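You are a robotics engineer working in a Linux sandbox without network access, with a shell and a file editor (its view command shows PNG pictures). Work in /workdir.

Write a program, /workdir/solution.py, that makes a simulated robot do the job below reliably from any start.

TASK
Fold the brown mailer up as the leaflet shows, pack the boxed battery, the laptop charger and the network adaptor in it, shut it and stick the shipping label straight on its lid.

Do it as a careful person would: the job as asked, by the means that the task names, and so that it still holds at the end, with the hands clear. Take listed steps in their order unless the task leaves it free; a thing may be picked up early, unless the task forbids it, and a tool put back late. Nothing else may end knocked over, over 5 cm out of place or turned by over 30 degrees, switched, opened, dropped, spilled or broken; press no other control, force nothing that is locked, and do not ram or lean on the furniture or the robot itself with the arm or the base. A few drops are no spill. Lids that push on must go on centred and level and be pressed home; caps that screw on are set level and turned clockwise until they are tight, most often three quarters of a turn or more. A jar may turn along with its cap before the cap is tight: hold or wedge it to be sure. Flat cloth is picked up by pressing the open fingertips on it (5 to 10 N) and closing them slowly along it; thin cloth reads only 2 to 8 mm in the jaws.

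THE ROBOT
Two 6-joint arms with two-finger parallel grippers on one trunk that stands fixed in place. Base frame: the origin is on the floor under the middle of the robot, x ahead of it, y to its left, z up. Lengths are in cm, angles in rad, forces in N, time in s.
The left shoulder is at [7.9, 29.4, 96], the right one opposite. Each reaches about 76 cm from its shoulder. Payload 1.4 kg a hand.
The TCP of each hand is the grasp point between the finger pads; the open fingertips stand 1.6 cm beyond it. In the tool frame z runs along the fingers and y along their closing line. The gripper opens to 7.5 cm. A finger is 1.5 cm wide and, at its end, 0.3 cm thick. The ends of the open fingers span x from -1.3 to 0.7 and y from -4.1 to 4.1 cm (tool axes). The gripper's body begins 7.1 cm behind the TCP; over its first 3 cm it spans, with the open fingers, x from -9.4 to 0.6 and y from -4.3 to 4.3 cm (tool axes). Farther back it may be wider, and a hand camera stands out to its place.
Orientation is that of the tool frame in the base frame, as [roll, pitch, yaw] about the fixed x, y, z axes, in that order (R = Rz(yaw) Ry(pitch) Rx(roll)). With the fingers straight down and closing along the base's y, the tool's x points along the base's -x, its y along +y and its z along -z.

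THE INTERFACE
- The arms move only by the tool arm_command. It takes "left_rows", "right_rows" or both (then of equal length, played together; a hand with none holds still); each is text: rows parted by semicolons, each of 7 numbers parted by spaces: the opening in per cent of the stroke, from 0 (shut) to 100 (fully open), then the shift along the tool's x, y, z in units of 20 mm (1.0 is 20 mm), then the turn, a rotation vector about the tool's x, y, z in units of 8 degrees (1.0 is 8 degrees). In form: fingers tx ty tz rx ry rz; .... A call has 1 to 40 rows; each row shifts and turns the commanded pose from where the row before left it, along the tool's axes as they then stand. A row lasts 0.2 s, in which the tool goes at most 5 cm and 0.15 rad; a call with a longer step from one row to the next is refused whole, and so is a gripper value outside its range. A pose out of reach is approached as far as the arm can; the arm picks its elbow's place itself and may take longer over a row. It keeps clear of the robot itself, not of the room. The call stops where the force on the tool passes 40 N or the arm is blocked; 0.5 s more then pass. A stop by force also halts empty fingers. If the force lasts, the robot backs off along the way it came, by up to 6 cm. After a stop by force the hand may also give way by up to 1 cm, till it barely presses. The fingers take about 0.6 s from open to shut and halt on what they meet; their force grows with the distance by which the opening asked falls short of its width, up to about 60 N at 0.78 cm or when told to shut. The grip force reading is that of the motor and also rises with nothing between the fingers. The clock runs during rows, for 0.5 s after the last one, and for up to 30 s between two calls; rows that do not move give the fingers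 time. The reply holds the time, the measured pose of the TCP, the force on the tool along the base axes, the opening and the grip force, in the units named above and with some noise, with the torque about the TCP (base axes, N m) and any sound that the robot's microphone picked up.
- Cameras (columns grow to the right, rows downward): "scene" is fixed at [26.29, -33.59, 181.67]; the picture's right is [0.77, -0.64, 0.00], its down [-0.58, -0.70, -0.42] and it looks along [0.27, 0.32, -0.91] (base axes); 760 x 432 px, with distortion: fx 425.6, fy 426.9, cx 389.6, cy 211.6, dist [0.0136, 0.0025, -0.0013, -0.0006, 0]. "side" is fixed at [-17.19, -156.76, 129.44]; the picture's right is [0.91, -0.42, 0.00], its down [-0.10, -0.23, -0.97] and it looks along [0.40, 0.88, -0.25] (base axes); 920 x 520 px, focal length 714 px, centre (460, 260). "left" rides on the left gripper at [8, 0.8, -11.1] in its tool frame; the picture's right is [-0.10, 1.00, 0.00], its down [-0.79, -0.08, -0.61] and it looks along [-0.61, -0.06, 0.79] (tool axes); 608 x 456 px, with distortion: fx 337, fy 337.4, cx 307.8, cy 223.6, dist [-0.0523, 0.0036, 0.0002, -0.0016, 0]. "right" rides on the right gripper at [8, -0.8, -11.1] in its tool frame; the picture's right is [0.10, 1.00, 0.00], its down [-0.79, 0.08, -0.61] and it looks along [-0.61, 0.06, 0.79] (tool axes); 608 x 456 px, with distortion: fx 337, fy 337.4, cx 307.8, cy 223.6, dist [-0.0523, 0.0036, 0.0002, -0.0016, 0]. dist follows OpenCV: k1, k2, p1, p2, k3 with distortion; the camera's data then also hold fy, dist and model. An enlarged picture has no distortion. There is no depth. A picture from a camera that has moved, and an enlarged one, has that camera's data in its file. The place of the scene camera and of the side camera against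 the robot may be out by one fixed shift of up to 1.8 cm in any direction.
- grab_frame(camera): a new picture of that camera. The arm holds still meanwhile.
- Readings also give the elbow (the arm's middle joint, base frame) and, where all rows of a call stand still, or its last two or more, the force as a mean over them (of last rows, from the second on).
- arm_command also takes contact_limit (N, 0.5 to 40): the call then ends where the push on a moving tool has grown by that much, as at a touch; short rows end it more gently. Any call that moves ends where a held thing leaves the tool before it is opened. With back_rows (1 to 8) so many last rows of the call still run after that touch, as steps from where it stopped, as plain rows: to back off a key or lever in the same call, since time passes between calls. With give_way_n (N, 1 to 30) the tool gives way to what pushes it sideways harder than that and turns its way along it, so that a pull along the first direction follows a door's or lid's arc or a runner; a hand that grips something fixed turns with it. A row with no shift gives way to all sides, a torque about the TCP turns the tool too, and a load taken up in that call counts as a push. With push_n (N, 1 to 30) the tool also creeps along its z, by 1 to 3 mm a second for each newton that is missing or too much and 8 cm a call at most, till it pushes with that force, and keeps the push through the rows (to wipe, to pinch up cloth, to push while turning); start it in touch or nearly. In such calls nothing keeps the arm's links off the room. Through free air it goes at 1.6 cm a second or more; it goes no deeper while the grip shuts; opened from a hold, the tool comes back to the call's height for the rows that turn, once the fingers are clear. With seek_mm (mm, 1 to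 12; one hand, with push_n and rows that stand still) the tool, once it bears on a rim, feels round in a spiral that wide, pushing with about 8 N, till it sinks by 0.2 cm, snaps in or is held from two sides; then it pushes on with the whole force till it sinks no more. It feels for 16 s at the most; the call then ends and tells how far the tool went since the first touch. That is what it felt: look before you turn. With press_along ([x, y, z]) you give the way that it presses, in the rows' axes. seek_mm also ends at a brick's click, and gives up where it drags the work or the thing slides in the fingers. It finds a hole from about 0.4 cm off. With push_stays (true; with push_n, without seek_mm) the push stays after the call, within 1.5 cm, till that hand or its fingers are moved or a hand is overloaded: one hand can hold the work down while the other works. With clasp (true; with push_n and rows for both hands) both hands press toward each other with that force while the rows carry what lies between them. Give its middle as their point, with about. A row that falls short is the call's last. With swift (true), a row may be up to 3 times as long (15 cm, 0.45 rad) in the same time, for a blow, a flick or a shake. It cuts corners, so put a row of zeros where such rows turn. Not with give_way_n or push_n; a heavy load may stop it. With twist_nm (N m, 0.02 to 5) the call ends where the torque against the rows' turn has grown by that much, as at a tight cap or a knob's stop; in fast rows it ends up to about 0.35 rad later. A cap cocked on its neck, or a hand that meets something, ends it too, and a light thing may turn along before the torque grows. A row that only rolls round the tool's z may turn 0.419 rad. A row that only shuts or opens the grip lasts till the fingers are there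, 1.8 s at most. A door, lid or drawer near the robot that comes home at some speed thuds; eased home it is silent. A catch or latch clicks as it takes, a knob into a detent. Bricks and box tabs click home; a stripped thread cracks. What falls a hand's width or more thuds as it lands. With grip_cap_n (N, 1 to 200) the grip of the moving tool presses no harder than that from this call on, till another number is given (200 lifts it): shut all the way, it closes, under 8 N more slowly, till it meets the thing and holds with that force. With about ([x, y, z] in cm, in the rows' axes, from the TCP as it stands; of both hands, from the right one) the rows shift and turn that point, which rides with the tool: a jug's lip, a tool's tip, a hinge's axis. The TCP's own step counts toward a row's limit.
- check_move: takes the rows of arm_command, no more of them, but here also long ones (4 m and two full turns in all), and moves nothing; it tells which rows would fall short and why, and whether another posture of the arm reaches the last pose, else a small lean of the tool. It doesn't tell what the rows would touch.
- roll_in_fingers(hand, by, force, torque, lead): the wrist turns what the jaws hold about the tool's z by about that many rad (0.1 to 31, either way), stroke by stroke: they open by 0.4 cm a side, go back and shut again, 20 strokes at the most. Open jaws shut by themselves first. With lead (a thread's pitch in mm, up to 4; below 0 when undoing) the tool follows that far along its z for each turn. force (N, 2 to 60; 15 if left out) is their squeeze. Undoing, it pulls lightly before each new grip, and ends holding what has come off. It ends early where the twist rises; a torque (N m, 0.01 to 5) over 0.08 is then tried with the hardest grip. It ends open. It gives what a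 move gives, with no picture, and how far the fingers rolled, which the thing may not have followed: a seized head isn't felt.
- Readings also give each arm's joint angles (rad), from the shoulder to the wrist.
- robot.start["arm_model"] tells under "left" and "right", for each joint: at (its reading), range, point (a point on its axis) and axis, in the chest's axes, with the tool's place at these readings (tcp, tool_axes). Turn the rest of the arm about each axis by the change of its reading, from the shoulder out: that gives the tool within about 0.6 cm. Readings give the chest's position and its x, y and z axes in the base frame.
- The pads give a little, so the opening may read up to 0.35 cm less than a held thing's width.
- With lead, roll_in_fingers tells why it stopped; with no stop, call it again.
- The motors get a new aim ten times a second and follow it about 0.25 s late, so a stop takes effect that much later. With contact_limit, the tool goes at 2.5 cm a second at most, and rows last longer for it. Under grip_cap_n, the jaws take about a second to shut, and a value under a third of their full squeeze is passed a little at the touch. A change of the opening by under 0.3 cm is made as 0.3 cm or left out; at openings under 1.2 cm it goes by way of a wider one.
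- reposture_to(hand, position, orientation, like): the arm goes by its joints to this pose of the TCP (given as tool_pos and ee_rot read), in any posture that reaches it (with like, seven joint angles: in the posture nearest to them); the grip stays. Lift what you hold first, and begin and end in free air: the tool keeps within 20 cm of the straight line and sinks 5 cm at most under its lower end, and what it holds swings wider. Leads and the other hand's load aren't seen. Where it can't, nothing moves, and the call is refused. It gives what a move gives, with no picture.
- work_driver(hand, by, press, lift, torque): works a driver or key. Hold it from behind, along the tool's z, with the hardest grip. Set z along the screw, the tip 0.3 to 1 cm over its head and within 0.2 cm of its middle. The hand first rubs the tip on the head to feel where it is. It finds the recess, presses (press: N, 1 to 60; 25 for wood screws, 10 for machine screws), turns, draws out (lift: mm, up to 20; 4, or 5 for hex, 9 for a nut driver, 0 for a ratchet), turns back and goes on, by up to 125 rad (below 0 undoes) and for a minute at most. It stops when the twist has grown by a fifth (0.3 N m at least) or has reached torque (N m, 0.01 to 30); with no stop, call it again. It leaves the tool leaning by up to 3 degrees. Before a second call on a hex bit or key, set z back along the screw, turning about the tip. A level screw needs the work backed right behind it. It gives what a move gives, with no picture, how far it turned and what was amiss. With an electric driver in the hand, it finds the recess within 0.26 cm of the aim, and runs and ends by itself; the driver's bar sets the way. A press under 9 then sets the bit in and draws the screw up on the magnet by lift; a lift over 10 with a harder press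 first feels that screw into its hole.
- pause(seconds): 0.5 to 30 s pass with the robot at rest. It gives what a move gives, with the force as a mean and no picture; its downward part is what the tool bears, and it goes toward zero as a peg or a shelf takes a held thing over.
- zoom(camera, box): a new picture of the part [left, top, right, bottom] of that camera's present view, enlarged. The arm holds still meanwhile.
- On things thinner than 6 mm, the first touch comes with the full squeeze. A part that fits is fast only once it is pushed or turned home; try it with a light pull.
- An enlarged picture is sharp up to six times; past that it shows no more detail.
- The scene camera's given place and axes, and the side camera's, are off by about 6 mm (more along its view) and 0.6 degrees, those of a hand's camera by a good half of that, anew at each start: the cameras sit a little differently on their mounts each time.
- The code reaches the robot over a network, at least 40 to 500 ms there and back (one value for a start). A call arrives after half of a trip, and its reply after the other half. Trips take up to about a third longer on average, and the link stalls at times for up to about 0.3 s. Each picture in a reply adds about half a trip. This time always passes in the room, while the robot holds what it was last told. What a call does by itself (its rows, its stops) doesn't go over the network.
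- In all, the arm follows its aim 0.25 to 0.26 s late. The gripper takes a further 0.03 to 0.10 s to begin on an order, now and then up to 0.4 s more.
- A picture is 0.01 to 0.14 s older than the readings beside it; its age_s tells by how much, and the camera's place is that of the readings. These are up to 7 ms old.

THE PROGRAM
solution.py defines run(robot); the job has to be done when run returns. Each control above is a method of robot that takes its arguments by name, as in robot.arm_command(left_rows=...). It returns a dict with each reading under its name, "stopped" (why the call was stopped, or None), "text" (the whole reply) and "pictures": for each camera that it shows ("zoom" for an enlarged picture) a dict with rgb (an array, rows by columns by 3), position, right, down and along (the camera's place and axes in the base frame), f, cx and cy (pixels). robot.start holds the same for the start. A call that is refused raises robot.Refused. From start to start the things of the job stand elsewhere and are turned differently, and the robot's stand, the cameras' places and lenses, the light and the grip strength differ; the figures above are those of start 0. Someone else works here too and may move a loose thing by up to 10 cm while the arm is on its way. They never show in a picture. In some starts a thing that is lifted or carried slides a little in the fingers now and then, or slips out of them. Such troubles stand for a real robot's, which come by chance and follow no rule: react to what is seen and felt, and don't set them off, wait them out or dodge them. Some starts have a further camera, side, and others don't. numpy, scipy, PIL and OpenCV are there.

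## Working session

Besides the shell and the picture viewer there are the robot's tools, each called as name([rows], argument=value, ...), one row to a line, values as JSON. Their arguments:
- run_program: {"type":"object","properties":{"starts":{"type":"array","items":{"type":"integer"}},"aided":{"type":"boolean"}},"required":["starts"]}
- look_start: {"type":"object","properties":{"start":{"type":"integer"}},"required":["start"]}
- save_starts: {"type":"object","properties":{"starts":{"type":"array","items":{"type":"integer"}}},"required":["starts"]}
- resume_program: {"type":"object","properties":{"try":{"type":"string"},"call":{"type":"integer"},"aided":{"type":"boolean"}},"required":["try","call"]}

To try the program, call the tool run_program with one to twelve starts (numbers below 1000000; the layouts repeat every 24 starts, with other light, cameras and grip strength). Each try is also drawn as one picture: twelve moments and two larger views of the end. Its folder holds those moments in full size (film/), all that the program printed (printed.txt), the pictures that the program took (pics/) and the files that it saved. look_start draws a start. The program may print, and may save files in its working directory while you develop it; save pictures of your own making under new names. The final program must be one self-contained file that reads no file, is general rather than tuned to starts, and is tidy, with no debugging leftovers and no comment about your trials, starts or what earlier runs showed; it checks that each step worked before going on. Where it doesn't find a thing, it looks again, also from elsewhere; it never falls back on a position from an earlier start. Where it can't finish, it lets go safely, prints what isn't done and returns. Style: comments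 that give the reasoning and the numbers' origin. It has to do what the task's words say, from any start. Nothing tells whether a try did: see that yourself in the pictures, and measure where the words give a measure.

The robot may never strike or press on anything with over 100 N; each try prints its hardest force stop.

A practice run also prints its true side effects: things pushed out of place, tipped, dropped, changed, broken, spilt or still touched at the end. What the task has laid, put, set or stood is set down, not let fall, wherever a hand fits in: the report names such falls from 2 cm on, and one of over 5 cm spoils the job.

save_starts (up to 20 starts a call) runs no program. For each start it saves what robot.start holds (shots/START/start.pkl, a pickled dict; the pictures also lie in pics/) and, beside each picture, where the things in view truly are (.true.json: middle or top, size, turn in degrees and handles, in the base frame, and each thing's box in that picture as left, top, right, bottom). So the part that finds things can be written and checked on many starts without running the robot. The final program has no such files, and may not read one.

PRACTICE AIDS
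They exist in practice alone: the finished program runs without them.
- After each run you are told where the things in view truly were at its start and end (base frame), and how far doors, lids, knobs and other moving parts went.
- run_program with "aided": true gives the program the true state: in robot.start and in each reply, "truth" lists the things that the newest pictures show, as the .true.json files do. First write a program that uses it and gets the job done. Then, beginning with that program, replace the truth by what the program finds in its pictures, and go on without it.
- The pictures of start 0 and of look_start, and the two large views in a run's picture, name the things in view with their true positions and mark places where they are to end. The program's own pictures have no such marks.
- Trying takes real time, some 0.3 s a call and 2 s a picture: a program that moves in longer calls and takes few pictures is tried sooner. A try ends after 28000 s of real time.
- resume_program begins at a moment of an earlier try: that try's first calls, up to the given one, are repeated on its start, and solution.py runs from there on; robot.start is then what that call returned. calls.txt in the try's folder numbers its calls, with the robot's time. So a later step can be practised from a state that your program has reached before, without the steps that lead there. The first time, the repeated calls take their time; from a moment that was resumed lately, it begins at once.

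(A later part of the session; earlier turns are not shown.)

run_program(starts=[0,2,9,12], aided=true)

```text
start 0: the program ran to its end; ended at 146 s after 83 calls; force stops 0; side effects: none; picture: runs/093_start0/film.png
truly, at the start (base frame, cm): brown mailer middle [46.5, -0.7, 74.1], turned -62.0 degrees; boxed battery middle [56.9, 28.3, 74.8], turned 120.0 degrees; brown mailer inside top [46.9, -0.5, 74.3], turned -62.0 degrees; laptop charger middle [38.5, 41.2, 75.1], turned -105.0 degrees; network adaptor middle [36.1, -32.9, 74.8], turned 10.0 degrees; shipping label middle [69.7, -26.9, 81.5], turned -128.0 degrees; brown mailer left inner wall middle [36.3, 18.7, 74.1], turned to 0.0 degrees (shut 90.0, open 0.0); brown mailer left wall top middle [38.1, 15.2, 74.1], turned to 0.0 degrees (shut 90.0, open 0.0); brown mailer left outer wall middle [40.0, 11.7, 74.1], turned to -0.0 degrees (shut 90.0, open 0.0); brown mailer left front ear middle [33.4, 6.2, 74.1], turned to -0.0 degrees (shut 90.0, open 0.0); brown mailer left back ear middle [48.2, 14.0, 74.1], turned to 0.0 degrees (shut 90.0, open 0.0); brown mailer left lid wing middle [55.8, 17.7, 74.1], turned to 0.0 degrees (shut 90.0, open 0.0); brown mailer front wall middle [39.0, -4.6, 74.1], turned to -0.0 degrees (shut 90.0, open 0.0); brown mailer back wall middle [54.1, 3.4, 74.1], turned to -0.0 degrees (shut 90.0, open 0.0); brown mailer lid middle [61.5, 7.3, 74.1], turned to -0.0 degrees (shut 90.0, open 0.0); brown mailer tuck flap middle [68.6, 11.0, 74.1], turned to -0.0 degrees (shut 90.0, open 0.0)
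truly, at the end (base frame, cm): brown mailer middle [45.7, -0.7, 74.2], turned -62.0 degrees; boxed battery middle [56.9, 28.3, 74.8], turned 120.0 degrees; brown mailer inside top [46.0, -0.5, 74.3], turned -62.0 degrees; laptop charger middle [38.5, 41.2, 75.1], turned -105.0 degrees; network adaptor middle [36.1, -32.9, 74.8], turned 10.0 degrees; shipping label middle [69.7, -26.9, 81.5], turned -128.0 degrees; brown mailer left back ear middle [47.4, 14.0, 74.2], turned to 0.0 degrees (shut 90.0, open 0.0); brown mailer back wall middle [53.2, 3.3, 74.1], turned to -0.0 degrees (shut 90.0, open 0.0); brown mailer right outer wall middle [52.2, -13.1, 74.2], turned to 0.0 degrees (shut 90.0, open 0.0); brown mailer right back ear middle [58.8, -7.5, 74.2], turned to 0.0 degrees (shut 90.0, open 0.0); brown mailer left lid wing middle [55.0, 17.7, 74.2], turned to 0.0 degrees (shut 90.0, open 0.0); brown mailer lid middle [60.6, 7.3, 74.2], turned to 0.0 degrees (shut 90.0, open 0.0); brown mailer right wall top middle [54.1, -16.6, 74.2], turned to 0.0 degrees (shut 90.0, open 0.0); brown mailer right front ear middle [43.9, -15.4, 74.2], turned to 0.0 degrees (shut 90.0, open 0.0); brown mailer left outer wall middle [39.1, 11.7, 74.2], turned to 0.0 degrees (shut 90.0, open 0.0); brown mailer front wall middle [38.1, -4.7, 74.2], turned to 0.0 degrees (shut 90.0, open 0.0)
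truly, parts that move: brown mailer left inner wall turns from 90 (shut) to 0 (open) degrees: 0 at the start, 0 to 0 on the way, 0 at the end; brown mailer left wall top turns from 90 (shut) to 0 (open) degrees: 0 at the start, 0 to 0 on the way, 0 at the end; brown mailer left outer wall turns from 90 (shut) to 0 (open) degrees: -0 at the start, -0 to -0 on the way, 0 at the end; brown mailer left front ear turns from 90 (shut) to 0 (open) degrees: -0 at the start, -0 to -0 on the way, -0 at the end; brown mailer left back ear turns from 90 (shut) to 0 (open) degrees: 0 at the start, 0 to 0 on the way, 0 at the end; brown mailer left lid wing turns from 90 (shut) to 0 (open) degrees: 0 at the start, 0 to 0 on the way, 0 at the end; brown mailer front wall turns from 90 (shut) to 0 (open) degrees: -0 at the start, -0 to -0 on the way, 0 at the end; brown mailer back wall turns from 90 (shut) to 0 (open) degrees: -0 at the start, -0 to -0 on the way, -0 at the end

start 2: the program ran to its end; ended at 140 s after 83 calls; force stops 0; side effects: none; picture: runs/093_start2/film.png
truly, at the start (base frame, cm): brown mailer middle [40.6, 6.5, 74.1], turned -86.0 degrees; boxed battery middle [58.7, 35.0, 74.8], turned -123.0 degrees; brown mailer inside top [41.0, 6.5, 74.3], turned -86.0 degrees; laptop charger middle [39.9, 42.4, 75.1], turned -35.0 degrees; network adaptor middle [54.7, -20.4, 74.8], turned 161.0 degrees; shipping label middle [64.8, -32.1, 81.5], turned -76.0 degrees; brown mailer left inner wall middle [39.2, 28.3, 74.1], turned to 0.0 degrees (shut 90.0, open 0.0); brown mailer right inner wall middle [42.0, -15.3, 74.1], turned to 0.0 degrees (shut 90.0, open 0.0); brown mailer left wall top middle [39.4, 24.4, 74.1], turned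 to 0.0 degrees (shut 90.0, open 0.0); brown mailer left front ear middle [31.4, 18.1, 74.1], turned to -0.0 degrees (shut 90.0, open 0.0); brown mailer right wall top middle [41.8, -11.5, 74.1], turned to 0.0 degrees (shut 90.0, open 0.0); brown mailer left outer wall middle [39.7, 20.5, 74.1], turned to -0.0 degrees (shut 90.0, open 0.0); brown mailer right front ear middle [33.0, -6.2, 74.1], turned to -0.0 degrees (shut 90.0, open 0.0); brown mailer right outer wall middle [41.5, -7.5, 74.1], turned to -0.0 degrees (shut 90.0, open 0.0)
truly, at the end (base frame, cm): brown mailer middle [39.7, 6.4, 74.2], turned -86.0 degrees; boxed battery middle [58.7, 35.0, 74.8], turned -123.0 degrees; brown mailer inside top [40.1, 6.4, 74.3], turned -86.0 degrees; laptop charger middle [39.9, 42.4, 75.1], turned -35.0 degrees; network adaptor middle [54.7, -20.4, 74.8], turned 161.0 degrees; shipping label middle [64.8, -32.1, 81.5], turned -76.0 degrees; brown mailer right back ear middle [49.0, -5.1, 74.2], turned to 0.0 degrees (shut 90.0, open 0.0); brown mailer left back ear middle [47.1, 19.1, 74.2], turned to 0.0 degrees (shut 90.0, open 0.0); brown mailer back wall middle [48.2, 7.0, 74.2], turned to 0.0 degrees (shut 90.0, open 0.0); brown mailer right outer wall middle [40.8, -7.6, 74.2], turned to 0.0 degrees (shut 90.0, open 0.0); brown mailer left outer wall middle [38.6, 20.3, 74.2], turned to 0.0 degrees (shut 90.0, open 0.0); brown mailer left lid wing middle [55.5, 19.5, 74.2], turned to 0.0 degrees (shut 90.0, open 0.0); brown mailer right wall top middle [41.1, -11.6, 74.2], turned to 0.0 degrees (shut 90.0, open 0.0); brown mailer right lid wing middle [57.4, -4.1, 74.2], turned to 0.0 degrees (shut 90.0, open 0.0); brown mailer lid middle [56.6, 7.7, 74.2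], turned to -0.0 degrees (shut 90.0, open 0.0); brown mailer left wall top middle [38.3, 24.3, 74.2], turned to -0.0 degrees (shut 90.0, open 0.0)
truly, parts that move: brown mailer left inner wall turns from 90 (shut) to 0 (open) degrees: 0 at the start, 0 to 0 on the way, 0 at the end; brown mailer right inner wall turns from 90 (shut) to 0 (open) degrees: 0 at the start, 0 to 0 on the way, 0 at the end; brown mailer left wall top turns from 90 (shut) to 0 (open) degrees: 0 at the start, 0 to 0 on the way, -0 at the end; brown mailer left front ear turns from 90 (shut) to 0 (open) degrees: -0 at the start, -0 to -0 on the way, 0 at the end; brown mailer right wall top turns from 90 (shut) to 0 (open) degrees: 0 at the start, 0 to 0 on the way, 0 at the end; brown mailer left outer wall turns from 90 (shut) to 0 (open) degrees: -0 at the start, -0 to -0 on the way, 0 at the end; brown mailer right front ear turns from 90 (shut) to 0 (open) degrees: -0 at the start, -0 to -0 on the way, 0 at the end; brown mailer right outer wall turns from 90 (shut) to 0 (open) degrees: -0 at the start, -0 to -0 on the way, 0 at the end

start 9: the program ran to its end; ended at 162 s after 89 calls; force stops 0; side effects: none; picture: runs/093_start9/film.png
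truly, at the start (base frame, cm): brown mailer middle [45.6, 6.7, 74.1], turned -110.0 degrees; boxed battery middle [54.6, 42.4, 74.8], turned 57.0 degrees; brown mailer inside top [46.0, 6.6, 74.3], turned -110.0 degrees; laptop charger middle [35.0, 46.7, 75.1], turned -83.0 degrees; network adaptor middle [49.6, -25.3, 74.8], turned 17.0 degrees; shipping label middle [53.8, -37.0, 81.5], turned -91.0 degrees; brown mailer front wall middle [37.6, 9.6, 74.1], turned to -0.0 degrees (shut 90.0, open 0.0); brown mailer left front ear middle [41.9, 21.0, 74.1], turned to -0.0 degrees (shut 90.0, open 0.0); brown mailer right front ear middle [33.6, -1.8, 74.1], turned to -0.0 degrees (shut 90.0, open 0.0); brown mailer left outer wall middle [50.4, 19.9, 74.1], turned to -0.0 degrees (shut 90.0, open 0.0); brown mailer left wall top middle [51.8, 23.6, 74.1], turned to 0.0 degrees (shut 90.0, open 0.0); brown mailer right outer wall middle [40.8, -6.5, 74.1], turned to -0.0 degrees (shut 90.0, open 0.0); label feeder middle [58.3, -37.1, 77.7], turned -91.0 degrees; brown mailer left inner wall middle [53.1, 27.3, 74.1], turned to 0.0 degrees (shut 90.0, open 0.0); brown mailer back wall middle [53.7, 3.8, 74.1], turned to -0.0 degrees (shut 90.0, open 0.0); brown mailer right inner wall middle [38.2, -13.9, 74.1], turned to 0.0 degrees (shut 90.0, open 0.0)
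truly, at the end (base frame, cm): brown mailer middle [44.7, 6.7, 74.2], turned -109.0 degrees; boxed battery middle [54.6, 42.4, 74.8], turned 57.0 degrees; brown mailer inside top [45.0, 6.5, 74.3], turned -109.0 degrees; laptop charger middle [35.0, 46.7, 75.1], turned -83.0 degrees; network adaptor middle [49.6, -25.3, 74.8], turned 17.0 degrees; shipping label middle [53.8, -37.0, 81.5], turned -91.0 degrees; brown mailer right back ear middle [48.6, -7.6, 74.2], turned to 0.0 degrees (shut 90.0, open 0.0); brown mailer back wall middle [52.8, 3.8, 74.1], turned to -0.0 degrees (shut 90.0, open 0.0); brown mailer left back ear middle [56.6, 15.4, 74.2], turned to 0.0 degrees (shut 90.0, open 0.0); brown mailer left outer wall middle [49.3, 19.9, 74.2], turned to 0.0 degrees (shut 90.0, open 0.0); brown mailer right lid wing middle [56.6, -10.1, 74.2], turned to 0.0 degrees (shut 90.0, open 0.0); brown mailer lid middle [60.7, 1.1, 74.2], turned to 0.0 degrees (shut 90.0, open 0.0); brown mailer right outer wall middle [40.0, -6.5, 74.2], turned to 0.0 degrees (shut 90.0, open 0.0); brown mailer left wall top middle [50.6, 23.6, 74.2], turned to 0.0 degrees (shut 90.0, open 0.0); brown mailer left front ear middle [40.8, 20.9, 74.2], turned to 0.0 degrees (shut 90.0, open 0.0); brown mailer right wall top middle [38.7, -10.3, 74.2], turned to 0.0 degrees (shut 90.0, open 0.0)
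truly, parts that move: brown mailer front wall turns from 90 (shut) to 0 (open) degrees: -0 at the start, -0 to -0 on the way, 0 at the end; brown mailer left front ear turns from 90 (shut) to 0 (open) degrees: -0 at the start, -0 to -0 on the way, 0 at the end; brown mailer right front ear turns from 90 (shut) to 0 (open) degrees: -0 at the start, -0 to -0 on the way, -0 at the end; brown mailer left outer wall turns from 90 (shut) to 0 (open) degrees: -0 at the start, -0 to -0 on the way, 0 at the end; brown mailer left wall top turns from 90 (shut) to 0 (open) degrees: 0 at the start, 0 to 0 on the way, 0 at the end; brown mailer right outer wall turns from 90 (shut) to 0 (open) degrees: -0 at the start, -0 to -0 on the way, 0 at the end; brown mailer left inner wall turns from 90 (shut) to 0 (open) degrees: 0 at the start, 0 to 0 on the way, 0 at the end; brown mailer back wall turns from 90 (shut) to 0 (open) degrees: -0 at the start, -0 to -0 on the way, -0 at the end

start 12: the program ran to its end; ended at 142 s after 86 calls; force stops 0; side effects: none; picture: runs/093_start12/film.png
truly, at the start (base frame, cm): brown mailer middle [52.2, 8.5, 74.1], turned 109.0 degrees; boxed battery middle [66.7, 27.1, 74.8], turned -3.0 degrees; brown mailer inside top [51.8, 8.4, 74.3], turned 109.0 degrees; laptop charger middle [49.6, 35.5, 75.1], turned 153.0 degrees; network adaptor middle [38.6, -50.2, 74.8], turned 136.0 degrees; shipping label middle [66.3, -35.6, 81.5], turned -115.0 degrees; brown mailer right lid wing middle [32.4, 14.2, 74.1], turned to 0.0 degrees (shut 90.0, open 0.0); brown mailer right back ear middle [40.3, 17.2, 74.1], turned to 0.0 degrees (shut 90.0, open 0.0); brown mailer right outer wall middle [47.6, 21.7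, 74.1], turned to -0.0 degrees (shut 90.0, open 0.0); brown mailer right wall top middle [46.3, 25.5, 74.1], turned to 0.0 degrees (shut 90.0, open 0.0); brown mailer right inner wall middle [45.0, 29.2, 74.1], turned to 0.0 degrees (shut 90.0, open 0.0); brown mailer lid middle [36.2, 2.9, 74.1], turned to -0.0 degrees (shut 90.0, open 0.0); brown mailer back wall middle [44.1, 5.7, 74.1], turned to -0.0 degrees (shut 90.0, open 0.0); brown mailer tuck flap middle [28.7, 0.3, 74.1], turned to -0.0 degrees (shut 90.0, open 0.0); brown mailer right front ear middle [56.1, 22.8, 74.1], turned to -0.0 degrees (shut 90.0, open 0.0); brown mailer front wall middle [60.3, 11.4, 74.1], turned to -0.0 degrees (shut 90.0, open 0.0)
truly, at the end (base frame, cm): brown mailer middle [51.3, 8.6, 74.2], turned 110.0 degrees; boxed battery middle [66.7, 27.1, 74.8], turned -3.0 degrees; brown mailer inside top [50.9, 8.4, 74.3], turned 110.0 degrees; laptop charger middle [49.6, 35.5, 75.1], turned 153.0 degrees; network adaptor middle [38.6, -50.2, 74.8], turned 136.0 degrees; shipping label middle [66.3, -35.6, 81.5], turned -115.0 degrees; brown mailer left back ear middle [47.5, -5.7, 74.2], turned to 0.1 degrees (shut 90.0, open 0.0); brown mailer right back ear middle [39.3, 17.1, 74.2], turned to 0.1 degrees (shut 90.0, open 0.0); brown mailer back wall middle [43.2, 5.7, 74.2], turned to -0.0 degrees (shut 90.0, open 0.0); brown mailer right outer wall middle [46.5, 21.7, 74.2], turned to 0.0 degrees (shut 90.0, open 0.0); brown mailer left lid wing middle [39.5, -8.3, 74.2], turned to 0.1 degrees (shut 90.0, open 0.0); brown mailer left outer wall middle [56.0, -4.6, 74.2], turned to -0.0 degrees (shut 90.0, open 0.0); brown mailer lid middle [35.3, 2.8, 74.2], turned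 to 0.0 degrees (shut 90.0, open 0.0); brown mailer right wall top middle [45.2, 25.5, 74.2], turned to -0.0 degrees (shut 90.0, open 0.0); brown mailer right front ear middle [55.0, 22.9, 74.2], turned to 0.0 degrees (shut 90.0, open 0.0); brown mailer left wall top middle [57.4, -8.3, 74.2], turned to 0.0 degrees (shut 90.0, open 0.0)
truly, parts that move: brown mailer right lid wing turns from 90 (shut) to 0 (open) degrees: 0 at the start, 0 to 0.1 on the way, 0.1 at the end; brown mailer right back ear turns from 90 (shut) to 0 (open) degrees: 0 at the start, 0 to 0.1 on the way, 0.1 at the end; brown mailer right outer wall turns from 90 (shut) to 0 (open) degrees: -0 at the start, -0 to -0 on the way, 0 at the end; brown mailer right wall top turns from 90 (shut) to 0 (open) degrees: 0 at the start, 0 to 0 on the way, -0 at the end; brown mailer right inner wall turns from 90 (shut) to 0 (open) degrees: 0 at the start, 0 to 0 on the way, 0 at the end; brown mailer lid turns from 90 (shut) to 0 (open) degrees: -0 at the start, -0 to -0 on the way, 0 at the end; brown mailer back wall turns from 90 (shut) to 0 (open) degrees: -0 at the start, -0 to -0 on the way, -0 at the end; brown mailer tuck flap turns from 90 (shut) to 0 (open) degrees: -0 at the start, -0 to -0 on the way, -0 at the end
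```

```bash
cd /workdir; dev/log
```

```text
## 093_start0
 cal [2 3 3 3 3 2 5 2 3 14 3 5 4 2 5 5 2 2] [331, 186, 113, 148, 128, 131, 130, 191, 132]
 gauge 0.4 0.5 0.0 table [28.7 98.3 -56.7 64.3]
 left [-0 -0.4 0.1 -3 -0.6 -0.9 0.4 0.1] [-0.9 -0.3 0.1] [0.3 0.2 0.2] [-0.1 -0.2 0.2]
 right [-1 0.4 0 -0.6 -2.1 -2.2 -0.5 -0.4] [0.2 -0.1 -0.1] [-0.1 -0 -0] [-0.1 0.2 0.3]
== cal n56 t107 p19 cpu4 47.1 -0.8 -62 
 battery -0.0 -0.0 -0.3 / -0.2 0.1 -0.1; charger 1.0 0.1 2.0 / 0.8 0.1 0.1; adaptor 0.0 0.5 1.1 / 0.3 0.3 0.6; label -0.0 -0.3 -4.3 / -0.0 -0.4 -0.7
== items n64 t112 p24 cpu5 47.1 -0.8 -62 
 z 1.2 1.51 -0.9 1.63 -1.6
 z 0.9 1.21 -1.0 1.23 -1.2
 z 0.6 0.91 -1.1 0.98 -1.4
 z 0.3 0.66 -1.2 0.62 -1.2
 z 0 0.66 -2.6 0.37 -1.4
 z -0.3 0.64 -3.9 0.34 -2.5
 z -0.6 0.64 -5.3 0.30 -3.7
 drag 4 [-0.8 -0 0] [-1.5 -0.1 -0.4] [-1 0.2 -0] [-2.8 0.2 -1.5]
 turn 4 -0.0 -0.1 0.0 [-1.6 -0.3 -0.3] [1.3 0.8 0.1]
 drag 9 [0 0 0] [0.1 0.1 -0.2] [-1.4 0.1 0.1] [0.8 -0.2 -10.4]
 turn 9 0.0 0.0 0.0 [-2 -0.3 -0.2] [0.8 0.7 0.2]
== drag n83 t146 p24 cpu5 47.1 -0.8 -62 
## 093_start2
 cal [3 2 4 2 13 2 6 3 5 6 7 10 3 4 5 3 5 3] [261, 172, 112, 116, 61, 114, 81, 101, 83]
 gauge 0.2 -0.3 -0.3 table [29.7 98.7 -58 60.3]
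 left [-0 -0.5 1.1 0.4 -0.1 -1.9 0.6 -0.3] [0.5 -0.2 -0.2] [0.1 0.2 0.1] [0.2 0 -0.1]
 right [0.2 0.3 -0.1 1.1 0.4 -2.4 -0.4 -1] [-0.1 0 -0.5] [0 -0.1 -0.1] [-0.1 -0.3 -0.5]
== cal n56 t101 p19 cpu4 40.3 6.3 -86 
 battery 0.3 -0.1 0.9 / 0.2 -0.0 0.6; charger 0.2 -0.7 0.1 / 0.0 -0.6 0.1; adaptor 0.0 -0.2 2.1 / 0.2 -0.2 1.2; label -0.6 0.0 2.8 / -0.4 0.1 0.9
== items n64 t106 p24 cpu5 40.3 6.3 -86 
 z 1.2 1.29 -0.3 1.43 -0.6
 z 0.9 1.16 -1.3 1.17 -0.8
 z 0.6 0.80 -0.9 0.94 -1.2
 z 0.3 0.50 -1.0 0.60 -1.1
 z 0 0.46 -2.9 0.51 -2.2
 z -0.3 0.42 -4.8 0.46 -3.6
 z -0.6 0.40 -7.0 0.46 -5.1
 drag 4 [-0.8 -0.1 0] [-0.9 0.2 -0.2] [-1.3 0.2 -0.1] [-2.1 0.4 -1.4]
 turn 4 -0.0 -0.1 0.0 [-1.3 -0.1 -0.1] [1 0.8 0]
 drag 9 [0 0 0] [1.1 0.2 0.1] [-1.1 0.2 0] [3 -0.5 -13.2]
 turn 9 0.0 0.0 0.0 [-1 -0.2 -0] [1 0.9 0.1]
== drag n83 t140 p24 cpu5 40.3 6.3 -86 
## 093_start9
 cal [5 5 8 5 2 5 4 10 2 3 4 4 3 3 4 6 3 5] [404, 209, 134, 188, 127, 197, 220, 155, 111]
 gauge 0.5 -0.9 0.1 table [24.7 93.3 -57.3 61]
 left [-0.3 1.2 -0.3 2.1 -0.1 0.7 0.4 -1.4] [-0.4 -0.1 -0.5] [0.1 -0.2 -0.1] [-0.2 0.1 -0.3]
 right [0 0.8 0.8 1.9 -0.8 -2.2 -0.4 -0.9] [0.2 -0.3 0.2] [0.2 0 -0.1] [0.1 0 0.8]
== cal n62 t121 p21 cpu5 44.6 6.5 -110 
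 battery -0.2 0.1 0.3 / -0.3 0.1 0.9; charger 0.8 0.2 3.0 / 0.6 0.1 0.8; adaptor -0.0 0.1 -0.9 / 0.1 0.2 0.7; label -0.1 -0.1 -0.6 / -0.3 0.1 0.7
== items n70 t127 p26 cpu5 44.6 6.5 -110 
 z 1.2 1.63 -1.9 1.65 -1.7
 z 0.9 1.19 -1.3 1.34 -1.6
 z 0.6 0.88 -1.4 1.10 -1.8
 z 0.3 0.63 -1.8 0.67 -1.3
 z 0 0.39 -2.0 0.58 -2.2
 z -0.3 0.38 -3.5 0.56 -3.5
 z -0.6 0.34 -5.0 0.54 -4.8
 drag 4 [-0.8 -0 0] [-0.9 -0.2 -0.1] [-1.3 0.1 -0.3] [-2.2 0.2 -1.7]
 turn 4 0.0 -0.1 1.0 [-0.9 -0.3 -0.1] [0.9 0.7 -0.1]
 drag 9 [0 0 0] [1.5 -0.2 0.2] [-1 0.1 -0] [3.1 -0.8 -12.9]
 turn 9 0.0 0.0 0.0 [-0.7 -0.3 0.1] [1.1 0.7 0.1]
== drag n89 t161 p26 cpu5 44.6 6.5 -110 
## 093_start12
 cal [3 3 7 3 3 6 3 3 3 3 8 3 2 6 6 4 10 3] [242, 196, 121, 124, 161, 179, 168, 179, 103]
 gauge 0.2 0.1 0.2 table [32.3 101.7 -66.3 51.7]
 left [-0.1 0.6 0.4 0 1 2.4 0.4 -0.9] [0 0.2 0] [0.2 0.1 0.1] [-0.1 -0.1 0.2]
 right [-0.5 0.3 0.2 1.4 -1.6 -0.1 -0.4 -0.4] [0.3 0 -0.1] [-0.5 0 0] [0 0.1 0.4]
== cal n59 t104 p20 cpu4 52.1 8.7 109 
 battery 0.2 -0.5 -0.4 / 0.0 -0.3 0.1; charger -0.5 0.3 -0.2 / -0.1 0.3 -0.9; adaptor 0.7 -0.2 0.1 / 0.9 -0.2 5.4; label -0.2 -0.4 1.1 / -0.1 -0.6 -0.4
== items n67 t109 p25 cpu5 52.1 8.7 109 
 z 1.2 1.08 1.4 1.36 -1.2
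 z 0.9 0.90 0.6 1.07 -1.1
 z 0.6 0.61 0.4 0.76 -1.3
 z 0.3 0.58 -1.6 0.53 -1.2
 z 0 0.56 -3.6 0.40 -2.0
 z -0.3 0.55 -5.8 0.38 -3.5
 z -0.6 0.52 -7.8 0.35 -4.9
 drag 4 [-0.8 -0 0] [-1.3 0 -0.3] [-1 0.2 -0.1] [-2.4 0.3 -1.3]
 turn 4 0.1 0.1 0.0 [-1.6 -0.2 -0.3] [1.3 0.9 0.1]
 drag 9 [0 0 0] [0.7 0.1 -0.1] [-0.7 0.3 0.1] [2.6 -0.6 -13.4]
 turn 9 0.0 0.0 0.0 [-1.4 -0.2 -0.1] [1.3 0.9 0.2]
== drag n86 t142 p25 cpu5 52.1 8.7 109 
```

```bash
cd /workdir; for r in 045 050 054; do echo "#$r"; cat runs/${r}_*/log.txt | grep -v "trunk\|^[0-9]* [-0-9.]* w\|lead" | sed 's/  */ /g; s/\[ /[/g; s/ \]/]/g; s/err.*F /F/; s/t=[0-9]* //; s/\. / /g' | cut -c1-150 | grep -E "^(==|45|off|in|free|held|back|70|apex|pinch|138|95|rest|upright|lifted|away|end|shut)" ; done | head -100
```

```text
#045
== over
apex 0 l [3.8 -0.8 4.3] F[0.5 6.9 -8.] | 42.0 1.2 74.1 -90.0 0 | bw=74 fw=137 lfe=-2 rfe=-2
back l [4.1 -7.9 5.6] F[0.3 1 -1.3] | 42.0 1.2 74.2 -90.0 0 | bw=74 fw=73
apex 3 l [3.6 0 5.] F[0.8 5.5 -8.] | 42.0 1.2 74.1 -90.0 0 | bw=74 fw=138 lfe=-5 rfe=-5
back l [4 -7.9 5.3] F[-0.3 -0.4 0.5] | 42.0 1.2 74.2 -90.0 0 | bw=74 fw=81
apex 10 l [3.4 0 4.9] F[1 5.4 -8.] | 42.0 1.2 74.1 -90.0 0 | bw=74 fw=139 lfe=-5 rfe=-5
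back l [4.1 -7.8 5.5] F[0 0.1 -0.2] | 42.0 1.2 74.1 -90.0 0 | bw=74 fw=82
apex 30 l [3.5 0.2 4.8] F[0.4 4 -6.6] | 42.0 1.2 74.1 -90.0 0 | bw=74 fw=140 lfe=-7 rfe=-7
back l [4.1 -7.8 5.6] F[-0 0.2 -0.5] | 42.0 1.2 74.1 -90.0 0 | bw=74 fw=83
apex 30 l [3.6 0.2 5.] F[0.5 4.5 -7.3] | 42.0 1.2 74.1 -90.0 0 | bw=74 fw=139 lfe=-6 rfe=-6
back l [4.1 -7.8 5.6] F[-0 0.1 -0.4] | 42.0 1.2 74.2 -90.0 0 | bw=74 fw=83
end l [4.1 -10.2 10.9] F[0.2 0.7 -0.4] | 42.0 1.2 74.1 -90.0 0 | bw=74 fw=83
#050
== roll1
shut w0.87 g36 l [-10.2 2.9 3.2] F[1 1.5 -3.5] | 41.9 1.2 74.1 -91.0 0 | bw~80 liw=111 low=90 lwt=69 row=34
away l [-21.8 -4.9 16.3] F[0 -0.2 -1.1] | 41.9 1.2 74.2 -91.0 0 | bw=79 liw~101 low~89 lwt=46 row=34
== roll2
pinch w0.24 g52 l [-6.2 -4.9 4.6] F[0.5 -0 -16.6] | 42.3 1.2 74.1 -92.0 0 | bw=79 liw=62 low=50 lwt=46 row~34
shut w0.87 g24 r [10.1 2.5 2.9] F[-1 1.7 -3.1] | 42.3 1.2 74.1 -92.0 0 | bw~73 liw=62 low=50 lwt=46 riw=111 row=90 rwt=69
away r [21.8 -5.1 16.4] F[-0.1 -0.2 -1.8] | 42.3 1.2 74.2 -92.0 0 | bw=73 liw=62 low=50 lwt=46 riw~108 row~90 rwt~70
end r [21.9 -5 16.4] F[-0.3 -0.1 -2.] | 42.3 1.2 74.1 -92.0 0 | bw~73 liw=62 low=50 lwt=46 riw=107 row=90 rwt=70
#054
== roll1
shut w0.84 g52 l [-10 2.9 3.4] F[1 2.9 -4.9] | 41.8 1.0 74.1 -91.0 0 | bw~81 liw=112 low=90 lwt=68 row=34
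away l [-22.1 -5.2 15.8] F[0 0 0.6] | 41.8 1.0 74.2 -91.0 0 | bw=86 liw~92 low~90 lwt~87 row=26
== roll2
pinch w0.24 g50 l [-6.2 -5.2 4.4] F[0.3 0.3 -15.9] | 41.8 1.0 74.2 -91.0 1 | bw=87 liw=92 low=90 lwt=87 row~26
shut w0.84 g52 r [10.1 2.5 3.3] F[-1.5 3.9 -6.2] | 41.9 1.0 74.1 -91.0 0 | bw~88 liw=92 low=90 lwt=87 riw=110 row=90 rwt=70
away r [22.1 -5.2 15.9] F[0 -0.1 0.6] | 41.9 1.1 74.2 -91.0 0 | bw=89 liw=92 low=90 lwt=87 riw~85 row~90 rwt~94
end r [22 -5.2 15.9] F[-0.1 -0.1 0.3] | 41.9 1.0 74.1 -91.0 0 | bw~89 liw=92 low=90 lwt=87 riw=85 row=90 rwt=94
```

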